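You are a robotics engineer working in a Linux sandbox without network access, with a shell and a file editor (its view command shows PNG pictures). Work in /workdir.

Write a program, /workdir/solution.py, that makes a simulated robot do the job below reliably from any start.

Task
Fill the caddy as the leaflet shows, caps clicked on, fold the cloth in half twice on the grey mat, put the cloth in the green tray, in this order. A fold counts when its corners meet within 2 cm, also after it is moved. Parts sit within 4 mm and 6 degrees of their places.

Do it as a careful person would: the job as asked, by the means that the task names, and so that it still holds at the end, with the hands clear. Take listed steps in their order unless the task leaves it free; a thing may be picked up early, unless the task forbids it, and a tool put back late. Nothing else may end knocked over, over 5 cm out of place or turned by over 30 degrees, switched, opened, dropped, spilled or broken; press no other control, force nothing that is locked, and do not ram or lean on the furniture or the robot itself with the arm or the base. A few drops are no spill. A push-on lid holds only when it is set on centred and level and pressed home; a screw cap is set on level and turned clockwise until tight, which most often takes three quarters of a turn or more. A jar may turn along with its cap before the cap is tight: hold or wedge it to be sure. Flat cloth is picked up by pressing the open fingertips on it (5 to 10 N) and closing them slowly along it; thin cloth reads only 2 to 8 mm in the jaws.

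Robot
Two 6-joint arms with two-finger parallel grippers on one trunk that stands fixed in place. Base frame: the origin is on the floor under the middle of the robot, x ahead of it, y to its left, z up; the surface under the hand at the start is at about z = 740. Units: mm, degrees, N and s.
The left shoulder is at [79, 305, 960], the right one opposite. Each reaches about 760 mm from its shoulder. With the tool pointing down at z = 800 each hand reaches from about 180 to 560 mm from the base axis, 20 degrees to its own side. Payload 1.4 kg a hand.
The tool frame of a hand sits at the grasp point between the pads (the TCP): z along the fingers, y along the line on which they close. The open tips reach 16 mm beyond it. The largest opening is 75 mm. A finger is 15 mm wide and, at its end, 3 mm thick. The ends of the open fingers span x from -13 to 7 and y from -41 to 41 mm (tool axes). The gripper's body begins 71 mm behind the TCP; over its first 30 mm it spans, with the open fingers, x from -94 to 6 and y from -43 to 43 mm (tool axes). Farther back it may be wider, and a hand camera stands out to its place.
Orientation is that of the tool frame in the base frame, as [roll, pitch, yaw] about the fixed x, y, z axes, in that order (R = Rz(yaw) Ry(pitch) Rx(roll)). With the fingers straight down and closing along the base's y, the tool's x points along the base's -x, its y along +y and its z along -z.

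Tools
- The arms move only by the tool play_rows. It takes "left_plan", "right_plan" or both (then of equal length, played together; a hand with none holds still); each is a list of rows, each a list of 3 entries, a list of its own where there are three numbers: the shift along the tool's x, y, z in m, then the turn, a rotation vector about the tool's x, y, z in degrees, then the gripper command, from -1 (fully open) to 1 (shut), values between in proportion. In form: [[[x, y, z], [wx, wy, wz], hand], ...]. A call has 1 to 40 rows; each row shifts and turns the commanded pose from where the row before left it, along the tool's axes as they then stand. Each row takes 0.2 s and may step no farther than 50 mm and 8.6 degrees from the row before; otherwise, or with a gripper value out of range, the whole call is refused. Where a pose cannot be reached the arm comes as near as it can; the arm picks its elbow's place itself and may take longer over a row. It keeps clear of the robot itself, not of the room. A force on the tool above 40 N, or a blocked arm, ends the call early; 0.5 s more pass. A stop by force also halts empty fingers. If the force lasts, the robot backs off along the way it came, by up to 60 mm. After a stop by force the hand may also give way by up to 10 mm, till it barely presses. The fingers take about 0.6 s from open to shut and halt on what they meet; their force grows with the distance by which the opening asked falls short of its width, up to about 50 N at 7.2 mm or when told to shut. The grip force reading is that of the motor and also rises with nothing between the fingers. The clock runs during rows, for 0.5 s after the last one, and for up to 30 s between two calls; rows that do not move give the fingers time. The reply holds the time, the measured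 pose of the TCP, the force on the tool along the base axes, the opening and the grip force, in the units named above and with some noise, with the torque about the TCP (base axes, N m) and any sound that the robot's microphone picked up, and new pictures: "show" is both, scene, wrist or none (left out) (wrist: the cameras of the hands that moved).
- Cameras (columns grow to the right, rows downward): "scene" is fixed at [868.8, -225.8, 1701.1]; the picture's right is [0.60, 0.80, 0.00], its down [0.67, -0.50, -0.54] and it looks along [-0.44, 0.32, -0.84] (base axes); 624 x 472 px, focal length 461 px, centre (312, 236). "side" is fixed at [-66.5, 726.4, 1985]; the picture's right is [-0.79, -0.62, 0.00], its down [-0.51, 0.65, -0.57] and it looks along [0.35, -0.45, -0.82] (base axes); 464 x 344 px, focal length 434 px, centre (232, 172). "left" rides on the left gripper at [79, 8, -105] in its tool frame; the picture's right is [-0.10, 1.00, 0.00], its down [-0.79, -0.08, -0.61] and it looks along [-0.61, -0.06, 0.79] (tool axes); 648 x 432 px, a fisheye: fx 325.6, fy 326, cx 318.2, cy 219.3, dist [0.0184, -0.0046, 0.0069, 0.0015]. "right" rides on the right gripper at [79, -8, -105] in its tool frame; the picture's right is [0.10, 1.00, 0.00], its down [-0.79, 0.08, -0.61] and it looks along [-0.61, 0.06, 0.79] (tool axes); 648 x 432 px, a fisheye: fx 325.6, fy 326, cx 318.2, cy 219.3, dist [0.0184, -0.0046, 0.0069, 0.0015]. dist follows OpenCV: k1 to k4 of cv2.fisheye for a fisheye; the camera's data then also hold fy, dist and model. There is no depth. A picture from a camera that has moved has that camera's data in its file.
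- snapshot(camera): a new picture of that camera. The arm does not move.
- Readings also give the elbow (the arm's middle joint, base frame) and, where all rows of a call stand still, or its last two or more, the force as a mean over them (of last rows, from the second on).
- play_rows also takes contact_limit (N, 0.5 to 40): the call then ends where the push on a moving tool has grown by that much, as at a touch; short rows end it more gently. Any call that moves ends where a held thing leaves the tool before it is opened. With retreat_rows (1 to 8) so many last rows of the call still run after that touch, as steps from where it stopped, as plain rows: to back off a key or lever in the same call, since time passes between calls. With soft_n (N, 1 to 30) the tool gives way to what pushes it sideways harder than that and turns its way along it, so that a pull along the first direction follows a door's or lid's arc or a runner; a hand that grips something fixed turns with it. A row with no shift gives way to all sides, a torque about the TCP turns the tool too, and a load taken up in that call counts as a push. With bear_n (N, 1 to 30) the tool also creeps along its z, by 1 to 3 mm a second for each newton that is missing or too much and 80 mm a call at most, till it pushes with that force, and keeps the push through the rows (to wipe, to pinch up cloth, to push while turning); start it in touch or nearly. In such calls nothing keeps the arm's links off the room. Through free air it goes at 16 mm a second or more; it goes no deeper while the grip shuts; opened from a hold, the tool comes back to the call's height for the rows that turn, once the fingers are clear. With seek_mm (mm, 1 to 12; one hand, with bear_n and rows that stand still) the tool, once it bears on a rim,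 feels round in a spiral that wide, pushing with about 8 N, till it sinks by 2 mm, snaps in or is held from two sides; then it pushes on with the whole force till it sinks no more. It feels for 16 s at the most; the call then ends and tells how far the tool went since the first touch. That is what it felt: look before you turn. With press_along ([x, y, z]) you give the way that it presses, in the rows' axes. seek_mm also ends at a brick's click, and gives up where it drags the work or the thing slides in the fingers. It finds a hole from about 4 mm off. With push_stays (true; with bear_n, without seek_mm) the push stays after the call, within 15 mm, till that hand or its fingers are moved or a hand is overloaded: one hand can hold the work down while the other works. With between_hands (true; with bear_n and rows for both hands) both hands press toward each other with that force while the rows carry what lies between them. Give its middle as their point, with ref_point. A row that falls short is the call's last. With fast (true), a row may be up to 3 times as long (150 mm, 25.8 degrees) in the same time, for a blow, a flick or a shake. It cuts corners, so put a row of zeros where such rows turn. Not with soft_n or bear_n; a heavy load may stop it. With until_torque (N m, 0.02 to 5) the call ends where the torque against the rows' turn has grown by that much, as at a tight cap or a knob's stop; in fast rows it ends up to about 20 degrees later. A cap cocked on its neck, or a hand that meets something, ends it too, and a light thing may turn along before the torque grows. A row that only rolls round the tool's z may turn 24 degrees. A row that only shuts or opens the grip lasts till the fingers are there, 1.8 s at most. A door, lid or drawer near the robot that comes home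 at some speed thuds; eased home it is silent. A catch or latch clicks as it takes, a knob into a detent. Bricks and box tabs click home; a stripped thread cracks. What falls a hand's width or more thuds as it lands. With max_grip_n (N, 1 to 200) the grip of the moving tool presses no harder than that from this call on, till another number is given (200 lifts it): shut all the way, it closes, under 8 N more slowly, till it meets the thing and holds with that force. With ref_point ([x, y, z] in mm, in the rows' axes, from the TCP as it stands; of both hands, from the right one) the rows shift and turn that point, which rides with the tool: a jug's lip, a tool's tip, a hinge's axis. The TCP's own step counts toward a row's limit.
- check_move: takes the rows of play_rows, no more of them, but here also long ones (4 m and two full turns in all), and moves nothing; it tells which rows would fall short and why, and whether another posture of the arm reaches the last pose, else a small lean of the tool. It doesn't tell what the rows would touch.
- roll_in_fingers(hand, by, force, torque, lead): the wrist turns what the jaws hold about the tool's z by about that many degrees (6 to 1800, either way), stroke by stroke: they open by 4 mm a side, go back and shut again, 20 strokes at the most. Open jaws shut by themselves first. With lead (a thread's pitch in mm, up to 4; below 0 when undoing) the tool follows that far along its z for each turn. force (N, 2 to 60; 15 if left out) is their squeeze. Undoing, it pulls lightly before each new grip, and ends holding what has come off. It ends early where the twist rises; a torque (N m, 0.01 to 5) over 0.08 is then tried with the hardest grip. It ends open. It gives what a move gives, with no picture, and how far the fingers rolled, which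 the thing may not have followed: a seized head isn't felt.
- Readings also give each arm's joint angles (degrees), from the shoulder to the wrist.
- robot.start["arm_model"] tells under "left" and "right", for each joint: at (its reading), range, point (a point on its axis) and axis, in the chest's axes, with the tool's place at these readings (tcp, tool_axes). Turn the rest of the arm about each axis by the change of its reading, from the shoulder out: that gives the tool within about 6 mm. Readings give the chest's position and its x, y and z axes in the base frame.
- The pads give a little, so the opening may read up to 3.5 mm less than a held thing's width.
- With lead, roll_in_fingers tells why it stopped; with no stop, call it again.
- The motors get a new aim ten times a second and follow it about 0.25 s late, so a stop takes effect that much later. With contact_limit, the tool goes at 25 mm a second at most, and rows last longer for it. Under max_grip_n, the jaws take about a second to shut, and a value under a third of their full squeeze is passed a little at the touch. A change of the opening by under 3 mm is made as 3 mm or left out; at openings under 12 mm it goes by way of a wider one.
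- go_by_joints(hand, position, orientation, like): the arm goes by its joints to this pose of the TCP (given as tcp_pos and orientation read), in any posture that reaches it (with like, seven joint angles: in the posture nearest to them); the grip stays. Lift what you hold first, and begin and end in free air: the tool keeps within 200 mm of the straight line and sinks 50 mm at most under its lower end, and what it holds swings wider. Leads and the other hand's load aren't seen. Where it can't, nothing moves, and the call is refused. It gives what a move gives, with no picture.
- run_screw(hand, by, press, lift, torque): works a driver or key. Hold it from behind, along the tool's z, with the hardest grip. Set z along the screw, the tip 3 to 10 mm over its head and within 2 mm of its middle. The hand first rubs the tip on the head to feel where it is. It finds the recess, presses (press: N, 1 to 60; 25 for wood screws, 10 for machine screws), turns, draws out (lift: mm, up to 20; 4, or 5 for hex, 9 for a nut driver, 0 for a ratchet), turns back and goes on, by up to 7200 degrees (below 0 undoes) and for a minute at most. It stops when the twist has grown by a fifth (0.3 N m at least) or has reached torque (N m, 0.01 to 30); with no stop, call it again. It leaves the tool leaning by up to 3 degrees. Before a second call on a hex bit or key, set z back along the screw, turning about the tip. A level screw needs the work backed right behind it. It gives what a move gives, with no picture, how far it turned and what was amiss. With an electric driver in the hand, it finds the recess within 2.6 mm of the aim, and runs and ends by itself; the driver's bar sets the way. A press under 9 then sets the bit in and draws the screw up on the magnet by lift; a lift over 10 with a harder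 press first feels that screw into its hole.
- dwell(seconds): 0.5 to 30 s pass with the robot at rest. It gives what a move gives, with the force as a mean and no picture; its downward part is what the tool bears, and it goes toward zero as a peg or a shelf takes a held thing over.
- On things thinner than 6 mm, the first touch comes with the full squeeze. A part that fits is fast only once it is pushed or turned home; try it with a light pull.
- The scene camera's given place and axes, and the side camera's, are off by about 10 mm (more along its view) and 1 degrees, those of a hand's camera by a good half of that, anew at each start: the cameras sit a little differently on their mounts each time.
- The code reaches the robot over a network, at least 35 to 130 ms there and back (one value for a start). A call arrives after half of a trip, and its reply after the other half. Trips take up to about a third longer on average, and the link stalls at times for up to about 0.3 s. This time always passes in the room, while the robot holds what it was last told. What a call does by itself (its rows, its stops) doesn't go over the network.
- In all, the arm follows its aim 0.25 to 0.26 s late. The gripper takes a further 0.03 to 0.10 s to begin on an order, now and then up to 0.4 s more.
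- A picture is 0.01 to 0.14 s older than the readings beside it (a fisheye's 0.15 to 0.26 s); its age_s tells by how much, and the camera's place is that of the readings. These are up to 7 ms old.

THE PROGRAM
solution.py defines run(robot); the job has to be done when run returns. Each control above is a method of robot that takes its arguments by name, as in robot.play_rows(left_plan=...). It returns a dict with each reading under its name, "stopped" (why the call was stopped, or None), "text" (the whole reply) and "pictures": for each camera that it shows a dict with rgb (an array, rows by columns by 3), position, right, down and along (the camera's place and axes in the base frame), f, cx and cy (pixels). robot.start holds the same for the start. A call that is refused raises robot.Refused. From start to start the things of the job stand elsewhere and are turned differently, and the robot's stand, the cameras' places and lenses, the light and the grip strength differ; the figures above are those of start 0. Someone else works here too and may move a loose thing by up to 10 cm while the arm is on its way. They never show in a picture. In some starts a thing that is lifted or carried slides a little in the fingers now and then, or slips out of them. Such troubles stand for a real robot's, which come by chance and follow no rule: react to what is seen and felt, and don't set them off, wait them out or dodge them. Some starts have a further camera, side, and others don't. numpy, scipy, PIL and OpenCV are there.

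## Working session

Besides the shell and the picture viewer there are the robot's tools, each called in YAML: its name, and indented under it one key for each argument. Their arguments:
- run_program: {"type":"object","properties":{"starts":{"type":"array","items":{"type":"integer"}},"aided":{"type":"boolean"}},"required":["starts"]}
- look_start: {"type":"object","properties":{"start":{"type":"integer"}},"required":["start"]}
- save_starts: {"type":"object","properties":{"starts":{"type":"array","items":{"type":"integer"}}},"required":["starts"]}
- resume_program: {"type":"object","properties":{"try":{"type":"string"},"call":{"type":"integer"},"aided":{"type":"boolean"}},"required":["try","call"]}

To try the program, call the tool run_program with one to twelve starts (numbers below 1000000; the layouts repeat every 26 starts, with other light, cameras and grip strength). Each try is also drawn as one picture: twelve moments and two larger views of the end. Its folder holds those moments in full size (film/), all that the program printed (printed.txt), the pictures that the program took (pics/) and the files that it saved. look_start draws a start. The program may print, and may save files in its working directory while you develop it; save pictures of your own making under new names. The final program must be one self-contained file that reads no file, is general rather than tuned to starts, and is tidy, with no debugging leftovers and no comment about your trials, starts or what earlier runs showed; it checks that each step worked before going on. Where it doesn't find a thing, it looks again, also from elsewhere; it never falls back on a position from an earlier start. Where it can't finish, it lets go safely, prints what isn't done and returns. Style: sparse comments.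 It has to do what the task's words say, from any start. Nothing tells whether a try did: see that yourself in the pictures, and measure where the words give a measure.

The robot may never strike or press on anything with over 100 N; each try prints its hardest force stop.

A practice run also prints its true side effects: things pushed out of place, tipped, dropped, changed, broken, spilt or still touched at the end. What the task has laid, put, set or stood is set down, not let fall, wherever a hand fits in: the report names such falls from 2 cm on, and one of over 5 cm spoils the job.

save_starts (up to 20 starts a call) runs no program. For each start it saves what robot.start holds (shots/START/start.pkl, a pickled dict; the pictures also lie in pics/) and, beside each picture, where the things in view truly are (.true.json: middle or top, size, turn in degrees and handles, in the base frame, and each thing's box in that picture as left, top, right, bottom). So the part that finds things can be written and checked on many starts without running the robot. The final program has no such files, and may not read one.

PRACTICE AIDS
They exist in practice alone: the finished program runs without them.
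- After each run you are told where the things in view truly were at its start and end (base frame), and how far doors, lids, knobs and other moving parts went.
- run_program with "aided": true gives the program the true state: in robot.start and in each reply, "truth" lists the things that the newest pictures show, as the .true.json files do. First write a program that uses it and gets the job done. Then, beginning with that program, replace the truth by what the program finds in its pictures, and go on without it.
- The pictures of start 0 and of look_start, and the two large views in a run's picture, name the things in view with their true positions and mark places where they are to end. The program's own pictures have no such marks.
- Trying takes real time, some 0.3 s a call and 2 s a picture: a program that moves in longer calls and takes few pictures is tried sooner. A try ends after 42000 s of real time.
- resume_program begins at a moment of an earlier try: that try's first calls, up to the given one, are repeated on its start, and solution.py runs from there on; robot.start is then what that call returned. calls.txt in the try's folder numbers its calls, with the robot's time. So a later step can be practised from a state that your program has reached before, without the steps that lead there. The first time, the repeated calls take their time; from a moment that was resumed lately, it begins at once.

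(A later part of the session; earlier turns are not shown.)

```bash
cd /workdir && grep -n "def balls" -B1 -A14 src/c_arm.py src/a_kin.py | cut -c1-200; grep -n "^HAND_BALLS\|^BALLS\|^[A-Z_]* = " src/a_kin.py src/c_arm.py | cut -c1-260; grep -n "def obstacles" -A12 src/g_motion.py | cut -c1-200; grep -n "def restore" -A14 dev/*.py | cut -c1-200; ls t17*.py; head -12 t177.py | cut -c1-200
```

```text
src/c_arm.py-93-
src/c_arm.py:94:    def balls(self, q, opening, load=None):
src/c_arm.py-95-        """Balls that cover the arm from the elbow on, and what it holds."""
src/c_arm.py-96-        origins, frames, *tool = chain(self.side, q + deviation(self.side, q, self.offsets))
src/c_arm.py-97-        fore = [origins[2] + frames[2] @ [x, 0., z] for x, z in ((0, 0), (60, 55), (120, 60), (180, 60), (245, 60))]
src/c_arm.py-98-        centres = self.base.carry(np.stack(fore + [origins[4], origins[4] + 55 * frames[4][..., 2]], -2))
src/c_arm.py-99-        radii = np.broadcast_to(np.array([48., 38, 36, 36, 44, 44, 42])[:, None], centres.shape[:-1] + (1,))
src/c_arm.py-100-        hand = hand_balls(self.side, opening)
src/c_arm.py-101-        hand = hand if load is None else np.r_[hand, load]
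src/c_arm.py-102-        return np.concatenate([carry_balls(self.base * Pose(*tool), hand), np.concatenate([centres, radii], -1)], -2)
src/c_arm.py-103-
src/c_arm.py-104-    def load(self):
src/c_arm.py-105-        return carry_balls(self.hold, self.held.shape.balls) if self.held else None
src/c_arm.py-106-
src/c_arm.py-107-    def solids(self):
src/c_arm.py-108-        """The arm as an obstacle for the other one."""
src/a_kin.py:10:UP = np.array([0., 0., 1.])
src/a_kin.py:11:SHOULDER = {'left': np.array([60., 300., 960.]), 'right': np.array([60., -300., 960.])}
src/a_kin.py:12:FLANGE_TO_TOOL = np.array([[0., 0., 1.], [0., 1., 0.], [-1., 0., 0.]])
src/a_kin.py:13:TCP_IN_FLANGE = np.array([166.3, 0., -44.])
src/a_kin.py:14:Q_LOW = np.array([-148., -88., 2., -88., -88., -118.])
src/a_kin.py:15:Q_HIGH = np.array([148., 118., 175., 88., 88., 118.])
src/c_arm.py:1:FLEX = np.array([0., .035, .065, .13, .35, 0.])
src/c_arm.py:2:BACKLASH = .11
src/c_arm.py:3:STICTION = np.array([.24, .25, .2, .15, .15, .15])
src/c_arm.py:4:STIFFNESS = np.radians([80e3, 80e3, 80e3, 10e3, 10e3, 10e3])
src/c_arm.py:5:LINK_MASS = [0., 1.47, .98, .47, .4, .8]
src/c_arm.py:6:OPEN = 75.
src/c_arm.py:7:ANY_OPENING = (8., 42., OPEN)
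31:    def obstacles(self, arm, skip=()):
32-        return self.fixtures + [solid.at(arm.base) for solid in ROBOT] + self.scenery(skip)
33-
34-    def play(self, orders, grips=None, **options):
35-        """Sends each arm its motor orders, cut into rows that the robot accepts."""
36-        if not all(np.isfinite(o).all() for o in orders.values()):
37-            raise Stuck('a pose is out of reach')
38-        orders = {arm: np.clip(o, Q_LOW + .3, Q_HIGH - .3) for arm, o in orders.items()}
39-        sizes = [np.maximum(norm(shift) / 42, norm(swing) / 7.5) for shift, swing in (arm.steps(o) for arm, o in orders.items())]
40-        times = np.concatenate([k + np.arange(1, n + 1) / n for k, n in enumerate(np.max(sizes, 0).astype(int) + 1)])
41-        rows = {arm: resample(np.c_[np.r_[[arm.order], o], np.r_[arm.grip, [arm.grip] * len(o) if grips is None else grips]], times)
42-                for arm, o in orders.items()}
43-        for part in np.array_split(np.arange(len(times)), (len(times) + 39) // 40):
dev/rec.py:48:def restore(cls, robot):
dev/rec.py-49-    st = robot.start; best = None
dev/rec.py-50-    for f in sorted(glob.glob('/workdir/runs/' + open('/workdir/tmp/from').read().strip() + '*/ck_*.pkl')):
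dev/rec.py-51-        if abs(float(f[:-4].split('_')[-1]) - st['clock']) > 15: continue
dev/rec.py-52-        d = undump(f, robot)
dev/rec.py-53-        miss = sum(np.abs(a.q - joints_of(st, a.side)).max() for a in d['arms']) + abs(float(f[:-4].split('_')[-1]) - st['clock']) - 9 * (os.path.exists('/workdir/tmp/from') and '/' + op
dev/rec.py-54-        if best is None or miss <= best[0]: best = miss, f, d
dev/rec.py-55-    b = cls.__new__(cls); b.__dict__.update(best[2]); robot.n = int(os.path.basename(best[1]).split('_')[1]); log('restored', best[1], best[0])
dev/rec.py-56-    return b
t17.py
t170.py
t171.py
t172.py
t173.py
t174.py
t175.py
t176.py
t177.py
t178.py
t179.py
import re,numpy as np
R=[]
for l in open('tmp/t.txt'):
    if not l.startswith('V'): continue
    h=l.split('F1')[0]; n=re.findall(r'-?\d+',l.split('F1')[1].replace('dc1','').replace('F2',''))
    m=re.search(r'(\d+)\S*\.(\d+) +L(\d+) +([lr])(\d) t(\d+)',h)
    if m: R.append([int(m[1]),int(m[2]),int(m[3]),m[4]=='l',int(m[5]),int(m[6])]+list(map(int,n)))
names='run s L left n tilt f0x f0y f1x f1y rx ry rz dx dy u0u u0v u0z u1u u1v u1z u3u u3v u3z c0u c0v c0z c1u c1v c1z c3u c3v c3z S Sxy E Exy'.split()
A=np.array(R,float); D=dict(zip(names,A.T)); m=(D['n']==1)&(D['S']<35)
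print(m.sum(),len(A))
for k in names[5:]: print(k,'%.1f/%.1f'%(np.median(D[k][m]),D[k][m].std()),end='; ')
def reg(y,xs,m):
```

```bash
cd /workdir && grep -n "def hand_balls" -A18 src/*.py | cut -c1-220; grep -n "def undump" -A10 dev/rec.py | cut -c1-200; ./var.sh none "[dict(n='f')]" dbg cdbg full; cat > t186.py <<'E'
import sys,glob,os
os.chdir('/workdir/tmp'); sys.path.insert(0,'/workdir')
from solution import *
import solution
class R: n=0; truth={}
for run in sys.argv[1:]:
    f=glob.glob(f'/workdir/runs/{run}/ck_*fold-once*')[0]
    b=Folder.__new__(Folder); b.__dict__.update(undump(f,R()))
    corner,target=b.ends[b.left],b.ends[b.right]; across=unit(target-corner); ahead=np.cross(UP,across)
    print(run,corner.round())
    for arm in b.arms:
      for twist in range(-40,41,16):
        way=rot(2,twist)@-unit(ahead-across)
        try: tool,w=b.astride(arm,corner,way,1,35.5,2); s='%.0f'%slant(tool)
        except Stuck: s='-'
        o=[]
        for pitch in (-20,-10,0,10,20):
            Rr=turn(-6*np.cross(UP,way))@aim(bearing(way)+90,pitch); t=Pose(level(corner+15*way)-Rr@TIP,Rr); q=arm.joints(t)
            if not np.isfinite(q).all(): o.append('   nan   '); continue
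            B=arm.balls(q[None],41); G=[gap(b.obstacles(arm)[1:],B[:,[k]],60)[0] for k in range(B.shape[1])]; k=int(np.argmin(G))
            o.append('%3.0f/%3.0f@%s'%(arm.slack(q),G[k],t.inv().carry(B[0,[k],:3])[0].round().astype(int)))
        print(arm.side[0],twist,s,*o)
E
python3 t186.py 211_start153 211_start152 211_start154 | grep -v "^l" | tr -s ' '
```

```text
src/b_shapes.py:100:def hand_balls(side, openings):
src/b_shapes.py-101-    fingers = np.concatenate([finger_points(opening, sign, 9) for opening in np.atleast_1d(openings) for sign in (-1, 1)])
src/b_shapes.py-102-    body = [[x, y, -86, 17] for x in (-80, -56, -32, -8) for y in (-30, 0, 30)]
src/b_shapes.py-103-    camera = [[*(MOUNT[side][0] - [x, 0, 0]), r] for x, r in ((0, 18), (25, 10), (45, 10), (65, 10))]
src/b_shapes.py-104-    return np.r_[np.c_[fingers, np.zeros(len(fingers))], body, camera, [[-44, 0, -125, 44]]]
src/b_shapes.py-105-
src/b_shapes.py-106-
src/b_shapes.py-107-def carry_balls(pose, balls):
src/b_shapes.py-108-    centres = pose.carry(balls[:, :3])
src/b_shapes.py-109-    return np.concatenate([centres, np.broadcast_to(balls[:, 3:], centres.shape[:-1] + (1,))], -1)
41:def undump(path, robot=None):
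42-    class U(pickle.Unpickler):
43-        def persistent_load(s, k): return robot if k == 'robot' else globals()[k]
44-    return U(open(path, 'rb')).load()
45-def checkpoint(bench, tag=''):
46-    r = bench.robot
47-    dump(bench.__dict__, 'ck_%d_%s_%s.pkl' % (r.n, tag, r.last.get('clock'))); log('checkpoint', r.n, tag)
48-def restore(cls, robot):
49-    st = robot.start; best = None
50-    for f in sorted(glob.glob('/workdir/runs/' + open('/workdir/tmp/from').read().strip() + '*/ck_*.pkl')):
51-        if abs(float(f[:-4].split('_')[-1]) - st['clock']) > 15: continue
211_start153 [444. 75. 742.]
r -40 - 3/ 46@[ 7 23 16] 1/ 46@[ 7 23 16] -2/ 42@[ 79 -7 -105] nan nan 
r -24 5 17/ 45@[ 7 23 16] 11/ 44@[ 7 28 -10] -3/ 39@[ 7 32 -18] nan nan 
r -8 - nan nan nan nan nan 
r 8 27 nan nan nan nan nan 
r 24 18 nan nan nan nan 10/ 34@[-54 47 -70]
r 40 15 nan nan nan nan 22/ 26@[-60 46 -55]
211_start152 [457. 66. 742.]
r -40 18 6/ 60@[ 7 -21 16] 4/ 60@[ 7 -21 16] nan nan nan 
r -24 27 nan nan nan nan nan 
r -8 - nan nan nan nan nan 
r 8 27 nan nan nan nan nan 
r 24 21 nan nan nan nan 6/ 60@[ 7 -21 16]
r 40 18 nan nan nan nan 19/ 45@[-88 47 -56]
211_start154 [440. 67. 742.]
r -40 - -6/ 50@[ 79 -7 -105] -7/ 26@[ 79 -7 -105] -9/ 4@[ 79 -7 -105] nan nan 
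r -24 4 12/ 55@[ 79 -7 -105] 10/ 36@[ 79 -7 -105] 7/ 23@[ 79 -7 -105] nan nan 
r -8 - -7/ 56@[ 10 43 -44] -9/ 48@[ 12 43 -45] nan nan nan 
r 8 - nan nan nan nan nan 
r 24 18 nan nan nan nan 8/ 15@[ -65 51 -166]
r 40 15 nan nan nan nan 23/ 23@[ -79 42 -166]
```

```bash
cd /workdir; grep -n "^MAT_HALF\|^MAT " src/*.py; cat > t187.py <<'E'
import sys,glob,os
os.chdir('/workdir/tmp'); sys.path.insert(0,'/workdir')
from solution import *
class R: n=0; truth={}
for run in sys.argv[1:]:
    f=glob.glob(f'/workdir/runs/{run}/ck_*fold-once*')[0]
    b=Folder.__new__(Folder); b.__dict__.update(undump(f,R())); print(run,b.mat.p.round(),b.peeler.side)
    for x,y,yaw in product((15,0,-15,-30),(-8,),(0,10)):
        edge=b.mat*flat(x,y,0,yaw); left,right=edge.carry(np.array([[0,SIDE/2,0],[0,-SIDE/2,0]])); o=[]
        for twist in (0,-8,-16):
            try: o.append('%2.0f'%slant(b.astride(b.right,left,edge.R@heading(-135+twist),1,35.5,2)[0]))
            except Stuck: o.append(' -')
        def tilt(arm,spot,yaw,facing):
            try: return '%2.0f'%slant(b.posture(arm,spot,edge.R@heading(yaw),facing,width=60,twists=(-15,0,15)))
            except Stuck: return ' -'
        print('  ',x,y,yaw,left[:2].round(),right[:2].round(),'pick',*o,'Llay',tilt(b.left,left+20*heading(60),45,-1),'land r',tilt(b.right,right,-45,1),'l',tilt(b.left,right,-45,1))
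E
python3 t187.py 211_start153 211_start152 211_start154 211_start157 189_start146| tr -s ' '
```

```text
211_start153 [462. -74. 742.] right
 15 -8 0 [477. 72.] [ 477. -236.] pick - - - Llay 7 land r 7 l 45
 15 -8 10 [450. 70.] [ 504. -234.] pick 24 - - Llay 6 land r 0 l 51
 0 -8 0 [462. 72.] [ 462. -236.] pick - - - Llay 3 land r 11 l 41
 0 -8 10 [435. 70.] [ 489. -234.] pick 15 18 - Llay 6 land r 0 l 45
 -15 -8 0 [447. 72.] [ 447. -236.] pick - - 13 Llay 0 land r 0 l 39
 -15 -8 10 [420. 70.] [ 474. -234.] pick 5 4 4 Llay 0 land r 3 l 42
 -30 -8 0 [432. 72.] [ 432. -236.] pick - - 4 Llay 7 land r 0 l 36
 -30 -8 10 [405. 70.] [ 459. -234.] pick 4 4 4 Llay 0 land r 4 l 42
211_start152 [504. -80. 742.] right
 15 -8 0 [519. 66.] [ 519. -242.] pick - - - Llay 16 land r 0 l -
 15 -8 10 [492. 64.] [ 546. -240.] pick - - - Llay 12 land r 4 l -
 0 -8 0 [504. 66.] [ 504. -242.] pick - - - Llay 13 land r 0 l 57
 0 -8 10 [477. 64.] [ 531. -240.] pick 45 - - Llay 9 land r 0 l -
 -15 -8 0 [489. 66.] [ 489. -242.] pick - - - Llay 12 land r 0 l 51
 -15 -8 10 [462. 64.] [ 516. -240.] pick 33 - - Llay 6 land r 0 l -
 -30 -8 0 [474. 66.] [ 474. -242.] pick - - - Llay 9 land r 0 l 48
 -30 -8 10 [447. 64.] [ 501. -240.] pick 24 - - Llay 3 land r 0 l 54
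211_start154 [420. -92. 742.] right
 15 -8 0 [435. 54.] [ 435. -254.] pick 7 4 4 Llay 0 land r 0 l 34
 15 -8 10 [408. 52.] [ 462. -252.] pick 4 4 4 Llay 0 land r 0 l 39
 0 -8 0 [420. 54.] [ 420. -254.] pick 4 4 4 Llay 0 land r 0 l 32
 0 -8 10 [393. 52.] [ 447. -252.] pick 4 4 4 Llay 0 land r 0 l 36
 -15 -8 0 [405. 54.] [ 405. -254.] pick 4 4 4 Llay 0 land r 0 l 29
 -15 -8 10 [378. 52.] [ 432. -252.] pick 4 4 4 Llay 0 land r 0 l 33
 -30 -8 0 [390. 54.] [ 390. -254.] pick 4 4 4 Llay 0 land r 0 l 28
 -30 -8 10 [363. 52.] [ 417. -252.] pick 4 4 4 Llay 0 land r 0 l 31
211_start157 [ 594. -236. 742.] right
 15 -8 0 [597. -89.] [ 622. -396.] pick 39 - - Llay 43 land r 11 l -
 15 -8 10 [571. -94.] [ 648. -392.] pick 21 21 27 Llay 39 land r 17 l -
 0 -8 0 [583. -90.] [ 607. -398.] pick 30 45 - Llay 42 land r 9 l -
 0 -8 10 [556. -95.] [ 633. -393.] pick 15 15 18 Llay 36 land r 13 l -
 -15 -8 0 [568. -92.] [ 592. -399.] pick 21 30 - Llay 39 land r 4 l -
 -15 -8 10 [541. -96.] [ 618. -394.] pick 10 10 7 Llay 33 land r 8 l -
 -30 -8 0 [553. -93.] [ 577. -400.] pick 15 15 24 Llay 36 land r 3 l -
 -30 -8 10 [526. -97.] [ 603. -395.] pick 5 4 4 Llay 30 land r 7 l -
189_start146 [408. -98. 742.] right
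 15 -8 0 [431. 47.] [ 415. -261.] pick 4 4 4 Llay 0 land r 0 l 36
 15 -8 10 [404. 46.] [ 441. -260.] pick 4 4 4 Llay 0 land r 0 l 39
 0 -8 0 [416. 48.] [ 400. -260.] pick 4 4 4 Llay 0 land r 0 l 33
 0 -8 10 [389. 47.] [ 426. -259.] pick 4 4 4 Llay 0 land r 0 l 36
 -15 -8 0 [401. 49.] [ 385. -259.] pick 4 4 4 Llay 0 land r 0 l 31
 -15 -8 10 [374. 48.] [ 411. -258.] pick 4 4 4 Llay 0 land r 0 l 34
 -30 -8 0 [386. 49.] [ 370. -258.] pick 4 4 4 Llay 0 land r 0 l 30
 -30 -8 10 [359. 48.] [ 396. -257.] pick 4 4 4 Llay 0 land r 0 l 33
```

```bash
cd /workdir && cat > tmp/e.py <<'E'
from ed import *
f='src/m_cloth.py'
sub(f,"""            tilt = lambda arm, spot, yaw, facing, *leans: slant(self.posture(arm, spot, edge.R @ heading(yaw), facing, *leans, width=60, twists=(-15, 0, 15)))
            cost = (x / 6) ** 4 + .3 * (y - 7) ** 2 + 2 * yaw ** 2 + 4 * max(445 - min(left[0], right[0]), 0) ** 2 + .7 * max(right[0] - 520, 0) ** 2
""","""            tilt = lambda arm, spot, yaw, facing, leans=LEANS, twists=(-15, 0, 15): slant(self.posture(arm, spot, edge.R @ heading(yaw), facing, leans, width=60, twists=twists))
            nearest = right[0] if arm is self.right and K('new', 1) else min(left[0], right[0])
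            cost = (x / 6) ** 4 + .3 * (y - 7) ** 2 + 2 * yaw ** 2 + 4 * max(445 - nearest, 0) ** 2 + .7 * max(right[0] - 520, 0) ** 2
""")
sub(f,"""2.5 * tilt(arm, left, -135, 1, [0]), tilt""","""2.5 * (tilt(arm, left + 8 * heading(45), -135, 1, [0], [0]) if K('new', 1) and arm is self.right else tilt(arm, left, -135, 1, [0])), tilt""")
E
PYTHONPATH=. python3 tmp/e.py; ./var.sh none "[dict(n='f')]" dbg cdbg full; grep -n "def K" -A3 solution.py | cut -c1-160; cat > t188.py <<'E'
import sys,glob,os
os.chdir('/workdir/tmp'); sys.path.insert(0,'/workdir')
from solution import *
import solution
class R: n=0; truth={}
F=[f for r in sys.argv[1:] for f in glob.glob(f'/workdir/runs/{r}_*/ck_*fold-once*')]; rows=[]
for f in F:
    s=int(f.split('start')[1].split('/')[0])
    try: b=Folder.__new__(Folder); b.__dict__.update(undump(f,R()))
    except Exception as e: continue
    if b.mat.p[1]>-25: continue
    o=[]
    for new in (0,1):
        solution.K=lambda k,d: new if k=='new' else d
        edge,arm=b.site(); m=b.mat.inv()*edge
        left,right=edge.carry(np.array([[0,SIDE/2,0],[0,-SIDE/2,0]]))
        try: t='%.0f'%slant(b.astride(arm,left,edge.R@heading(-135),1,35.5,2)[0])
        except Stuck: t='-'
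        o.append('%s %3.0f %3.0f %3.0f pick %2s land %2.0f |'%(arm.side[0],*m.p[:2],bearing(m.R[:,0]),t,slant(b.posture(arm,right,edge.R@heading(-45),1,width=60,twists=(-15,0,15)))))
    rows.append((s%26,s,b.mat.p[:2].round(),*o))
for r in sorted(rows,key=lambda r:r[:2]): print(*r)
E
timeout 550 python3 t188.py 181 182 189 211
```

```text
2754:def K(name, default): return _K.get(name, default)
2755-def pick_variant():
2756-    V = eval(open('/workdir/tmp/variants').read()); k = 0
2757-    if isinstance(V, dict): V = [v for S, v in V.items() if int(os.getcwd().split('start')[-1].split('_')[0]) in S] or [{}]
1 157 [ 594. -236.] r -30  -8  -0 pick 15 land  3 | r -30  -8  -0 pick 15 land  3 |
14 144 [450. -32.] l   0   7   0 pick  4 land 28 | l   0   7   0 pick  4 land 28 |
15 93 [474. -50.] l -15   7   0 pick  4 land 24 | l -15   7   0 pick  4 land 24 |
15 145 [480. -62.] l -15   7   0 pick  4 land 24 | l -15   7   0 pick  4 land 24 |
16 94 [ 426. -110.] r  15   7  -0 pick  - land  0 | r   0   7  10 pick  4 land  0 |
16 146 [408. -98.] r  15   7  -0 pick  - land  0 | r  15   7  10 pick  4 land  0 |
17 95 [498. -74.] l -15   7   0 pick  4 land 24 | l -15   7   0 pick  4 land 24 |
17 121 [498. -68.] l -15   7 -10 pick  4 land 24 | l -15   7 -10 pick  4 land 24 |
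17 147 [498. -68.] l -15   7   0 pick  4 land 24 | l -15   7   0 pick  4 land 24 |
20 98 [384. -26.] l  15   7   0 pick  4 land 24 | r   0  -8  10 pick  5 land  0 |
20 150 [390. -26.] l  15  22   0 pick  4 land 19 | r   0  -8  10 pick  5 land  0 |
21 125 [486. -56.] l -15   7   0 pick  4 land 24 | l -15   7   0 pick  4 land 24 |
21 151 [492. -68.] l -15   7   0 pick  4 land 24 | l -15   7   0 pick  4 land 24 |
22 126 [504. -86.] r -30  -8  10 pick 24 land  0 | l -15  22  10 pick  7 land 47 |
22 152 [504. -80.] r -30  -8  10 pick 24 land  0 | l -15  22  10 pick  7 land 47 |
23 127 [474. -86.] r -15  -8   0 pick  - land  0 | r -15  -8  10 pick  5 land  3 |
23 153 [462. -74.] r -15  -8   0 pick  - land  0 | r -15  -8  10 pick  5 land  3 |
24 128 [420. -92.] r  15   7   0 pick  - land  0 | r   0   7  10 pick  4 land  0 |
24 154 [420. -92.] r  15   7   0 pick  - land  0 | r   0   7  10 pick  4 land  0 |
25 129 [468. -50.] l -15  -8   0 pick  4 land 27 | l -15  -8   0 pick  4 land 27 |
25 155 [468. -50.] l -15  -8   0 pick  4 land 28 | l -15  -8   0 pick  4 land 28 |
```

```bash
cd /workdir && cat > tmp/e.py <<'E'
from ed import *
f='src/m_cloth.py'
sub(f,"""            tilt = lambda arm, spot, yaw, facing, leans=LEANS, twists=(-15, 0, 15): slant(self.posture(arm, spot, edge.R @ heading(yaw), facing, leans, width=60, twists=twists))
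            nearest = right[0] if arm is self.right and K('new', 1) else min(left[0], right[0])
            cost = (x / 6) ** 4 + .3 * (y - 7) ** 2 + 2 * yaw ** 2 + 4 * max(445 - nearest, 0) ** 2 + .7 * max(right[0] - 520, 0) ** 2
""","""            tilt = lambda arm, spot, yaw, facing, *leans: slant(self.posture(arm, spot, edge.R @ heading(yaw), facing, *leans, width=60, twists=(-15, 0, 15)))
            cost = (x / 6) ** 4 + .3 * (y - 7) ** 2 + 2 * yaw ** 2 + 4 * max(445 - right[0], 0) ** 2 + .7 * max(right[0] - 520, 0) ** 2
            cost += 4 * max(445 - left[0], 0) ** 2 if arm is self.left else 400 + 1.5 * max(norm((left - SHOULDER['right'])[:2]) - 505, 0) ** 2
""")
sub(f,"""2.5 * (tilt(arm, left + 8 * heading(45), -135, 1, [0], [0]) if K('new', 1) and arm is self.right else tilt(arm, left, -135, 1, [0])), tilt""","""2.5 * tilt(arm, left, -135, 1, [0]), tilt""")
E
PYTHONPATH=. python3 tmp/e.py; ./var.sh none "[dict(n='f')]" dbg cdbg full; sed -i 's/for new in (0,1)/for new in (1,)/; s/b.mat.p\[1\]>-25/b.mat.p[1]>25/' t188.py; timeout 550 python3 t188.py 181 182 189 211
```

```text
1 157 [ 594. -236.] r -30  -8  -0 pick 15 land  3 |
2 158 [468.  10.] l -15   7   0 pick  4 land 17 |
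3 159 [462.  10.] l -15  -8   0 pick  4 land 20 |
11 141 [474.  -2.] l -15   7  -0 pick  4 land 16 |
14 144 [450. -32.] l   0   7   0 pick  4 land 28 |
15 93 [474. -50.] l -15   7   0 pick  4 land 24 |
15 145 [480. -62.] l -15   7   0 pick  4 land 24 |
16 94 [ 426. -110.] r   0   7  10 pick  4 land  0 |
16 146 [408. -98.] r  15   7  10 pick  4 land  0 |
17 95 [498. -74.] l -15   7   0 pick  4 land 24 |
17 121 [498. -68.] l -15   7 -10 pick  4 land 24 |
17 147 [498. -68.] l -15   7   0 pick  4 land 24 |
18 96 [576.   4.] l -30   7   0 pick 10 land 30 |
18 122 [570.  -2.] l -30  22   0 pick 10 land 32 |
18 148 [564.  10.] l -30  22   0 pick 10 land 31 |
19 123 [498.   4.] l -15  22   0 pick  4 land 15 |
19 149 [498.  -8.] l -15  22   0 pick  4 land 15 |
20 98 [384. -26.] r  15  -8  10 pick 24 land  0 |
20 124 [390. -14.] r  15  -8  10 pick 27 land  0 |
20 150 [390. -26.] r  15  -8  10 pick 24 land  0 |
21 125 [486. -56.] l -15   7   0 pick  4 land 24 |
21 151 [492. -68.] l -15   7   0 pick  4 land 24 |
22 126 [504. -86.] l -15  22  10 pick  7 land 47 |
22 152 [504. -80.] l -15  22  10 pick  7 land 47 |
23 127 [474. -86.] r -15  -8  10 pick  5 land  3 |
23 153 [462. -74.] r -15  -8  10 pick  5 land  3 |
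24 128 [420. -92.] r   0   7  10 pick  4 land  0 |
24 154 [420. -92.] r   0   7  10 pick  4 land  0 |
25 129 [468. -50.] l -15  -8   0 pick  4 land 27 |
25 155 [468. -50.] l -15  -8   0 pick  4 land 28 |
```

```bash
cd /workdir && cat > tmp/e.py <<'E'
from ed import *
f='src/m_cloth.py'
sub(f,"""4 * max(445 - right[0], 0) ** 2 + .7""","""4 * max(nearest - right[0], 0) ** 2 + .7""")
sub(f,"""4 * max(445 - left[0], 0) ** 2 if arm is self.left else 400 + 1.5""","""4 * max(nearest - left[0], 0) ** 2 if arm is self.left else 1.5""")
sub(f,"""        options = []
        for arm, x, y, yaw in""","""        options, nearest = [], min(445, self.mat.p[0] + 20)
        for arm, x, y, yaw in""")
sub(f,"cost + tilts @ tilts, edge","cost + tilts @ tilts + 15 * max(tilts[2] - 32, 0) ** 2, edge")
E
PYTHONPATH=. python3 tmp/e.py; ./var.sh none "[dict(n='f')]" dbg cdbg full; timeout 550 python3 t188.py 181 182 189 211 | awk '$1>=14||$1==1'
```

```text
1 157 [ 594. -236.] r -30  -8  -0 pick 15 land  3 |
14 144 [450. -32.] l   0   7   0 pick  4 land 28 |
15 93 [474. -50.] l -15   7   0 pick  4 land 24 |
15 145 [480. -62.] l -15   7   0 pick  4 land 24 |
16 94 [ 426. -110.] r   0   7  10 pick  4 land  0 |
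16 146 [408. -98.] r   0   7  10 pick  4 land  0 |
17 95 [498. -74.] l -15   7   0 pick  4 land 24 |
17 121 [498. -68.] l -15   7 -10 pick  4 land 24 |
17 147 [498. -68.] l -15   7   0 pick  4 land 24 |
18 96 [576.   4.] l -30   7   0 pick 10 land 30 |
18 122 [570.  -2.] l -30  22   0 pick 10 land 32 |
18 148 [564.  10.] l -30  22   0 pick 10 land 31 |
19 123 [498.   4.] l -15  22   0 pick  4 land 15 |
19 149 [498.  -8.] l -15  22   0 pick  4 land 15 |
20 98 [384. -26.] r   0  -8  10 pick  5 land  0 |
20 124 [390. -14.] r -15  -8  10 pick  4 land  0 |
20 150 [390. -26.] r   0  -8  10 pick  5 land  0 |
21 125 [486. -56.] l -15   7   0 pick  4 land 24 |
21 151 [492. -68.] l -15   7   0 pick  4 land 24 |
22 126 [504. -86.] r -30  -8  10 pick 24 land  0 |
22 152 [504. -80.] r -30  -8  10 pick 24 land  0 |
23 127 [474. -86.] r -15  -8  10 pick  5 land  3 |
23 153 [462. -74.] r -15  -8  10 pick  5 land  3 |
24 128 [420. -92.] r   0   7  10 pick  4 land  0 |
24 154 [420. -92.] r   0   7  10 pick  4 land  0 |
25 129 [468. -50.] l -15  -8   0 pick  4 land 27 |
25 155 [468. -50.] l -15  -8   0 pick  4 land 28 |
```

```bash
cd /workdir && cat > tmp/e.py <<'E'
from ed import *
f='src/m_cloth.py'
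sub(f,"""if arm is self.left else 1.5""","""if arm is self.left else 700 + 1.5""")
f='src/l_pinch.py'
sub(f,"widths, tool = np.r_[np.linspace(arm.opening, 13, int(arm.opening / 5)), 0, 0, 0], arm.tool()","lead = K('lead', 1) if layers > 1 else 1\n        widths, tool = np.r_[np.linspace(arm.opening, 13, int(arm.opening / 5)), np.zeros(2 + lead)], arm.tool()")
sub(f,"[arm.grip] + [jaw(width) for width in widths[1:-1]]","[arm.grip] * lead + [jaw(width) for width in widths[1:len(widths) - lead]]")
E
PYTHONPATH=. python3 tmp/e.py; ./var.sh none "{(1015,1010,1011,1004,1038,1045):dict(n='0',lead=0),(1041,1036,1037,1030,1012,1019):dict(n='1')}" dbg cdbg cgo; timeout 550 python3 t188.py 182 189 211 | awk '$1==20||$1==16||$1>=22'; grep -n "def _stepwise" -A14 dev/cdbg.py | cut -c1-220;  grep -n "def _fingers" -A14 dev/cdbg.py | cut -c1-260
```

```text
16 146 [408. -98.] r   0   7  10 pick  4 land  0 |
20 124 [390. -14.] l  15   7   0 pick  4 land 24 |
20 150 [390. -26.] l  15  22   0 pick  4 land 19 |
22 126 [504. -86.] l -30  22 -10 pick 13 land 37 |
22 152 [504. -80.] l -30  22 -10 pick 13 land 36 |
23 127 [474. -86.] r -15  -8  10 pick  5 land  3 |
23 153 [462. -74.] r -15  -8  10 pick  5 land  3 |
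24 128 [420. -92.] r   0   7  10 pick  4 land  0 |
24 154 [420. -92.] r   0   7  10 pick  4 land  0 |
25 129 [468. -50.] l -15  -8   0 pick  4 land 27 |
25 155 [468. -50.] l -15  -8   0 pick  4 land 28 |
63:def _stepwise(self, arm, way, widths, changes):
64-    C0, order, F = self.corners(), arm.order, np.array([way, np.cross(UP, way), UP])
65-    for w, c in zip(widths[1:], changes[1:]):
66-        with suppress(Slipped): self.play({arm: [order + c] * 2}, [arm.grip, jaw(w)])
67-        C = self.corners(); log('   step %.0f w %.1f' % (w, arm.opening), 'pin', (F @ (self.tip(arm) + way * arm.opening / 2 - C0[3])).round(), 'c3', (F @ (C[3] - C0[3])).round(), 'c0', (F @ (C[0] - C0[3])).round(), '
68-        cv2.imwrite('v_%03d_step.jpg' % self.robot.n, self.look(arm).rgb[..., ::-1])
69-    return self.clinch(arm)
70-Motion.stepwise = _stepwise
17:def _fingers(self, arm, way):
18-    T = arm.tool(); f = T.carry(fingertip(T.R) + np.array([[0, 1, 0], [0, -1, 0]]) * arm.opening / 2); f = f[np.argsort(f @ way)]
19-    if arm.opening > 15:
20-        self._f0 = f; C = _corners(self)
21-        if C is not None: log('     pin', *[(np.array([way, np.cross(UP, way)]) @ (f[1] - c)).round() for c in C if norm(c - f[0]) < 50][:2])
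22-    else: log('     pinch', arm.side, 'tilt %.0f z %.1f %.1f -> %.1f inner slid %.1f opening %.1f' % (np.degrees(np.arccos(-T.R[2, 2])), *(self._f0[:, 2] - MAT), f[0, 2] - MAT, (f[1] - self._f0[1]) @ way, arm.opening))
23-Motion.tell, Motion.fingers, Motion.corners = _tell, _fingers, _corners
24-_K = {}
25-def K(name, default): return _K.get(name, default)
26-def pick_variant():
27-    V = eval(open('/workdir/tmp/variants').read()); k = 0
28-    if isinstance(V, dict): V = [v for S, v in V.items() if int(os.getcwd().split('start')[-1].split('_')[0]) in S] or [{}]
29-    while True:
30-        try: os.mkdir('/workdir/tmp/lock/%d' % k + isinstance(V, tuple) * os.getcwd().split('start')[-1].split('_')[0].rjust(6, '_')); break
31-        except FileExistsError: k += 1
```

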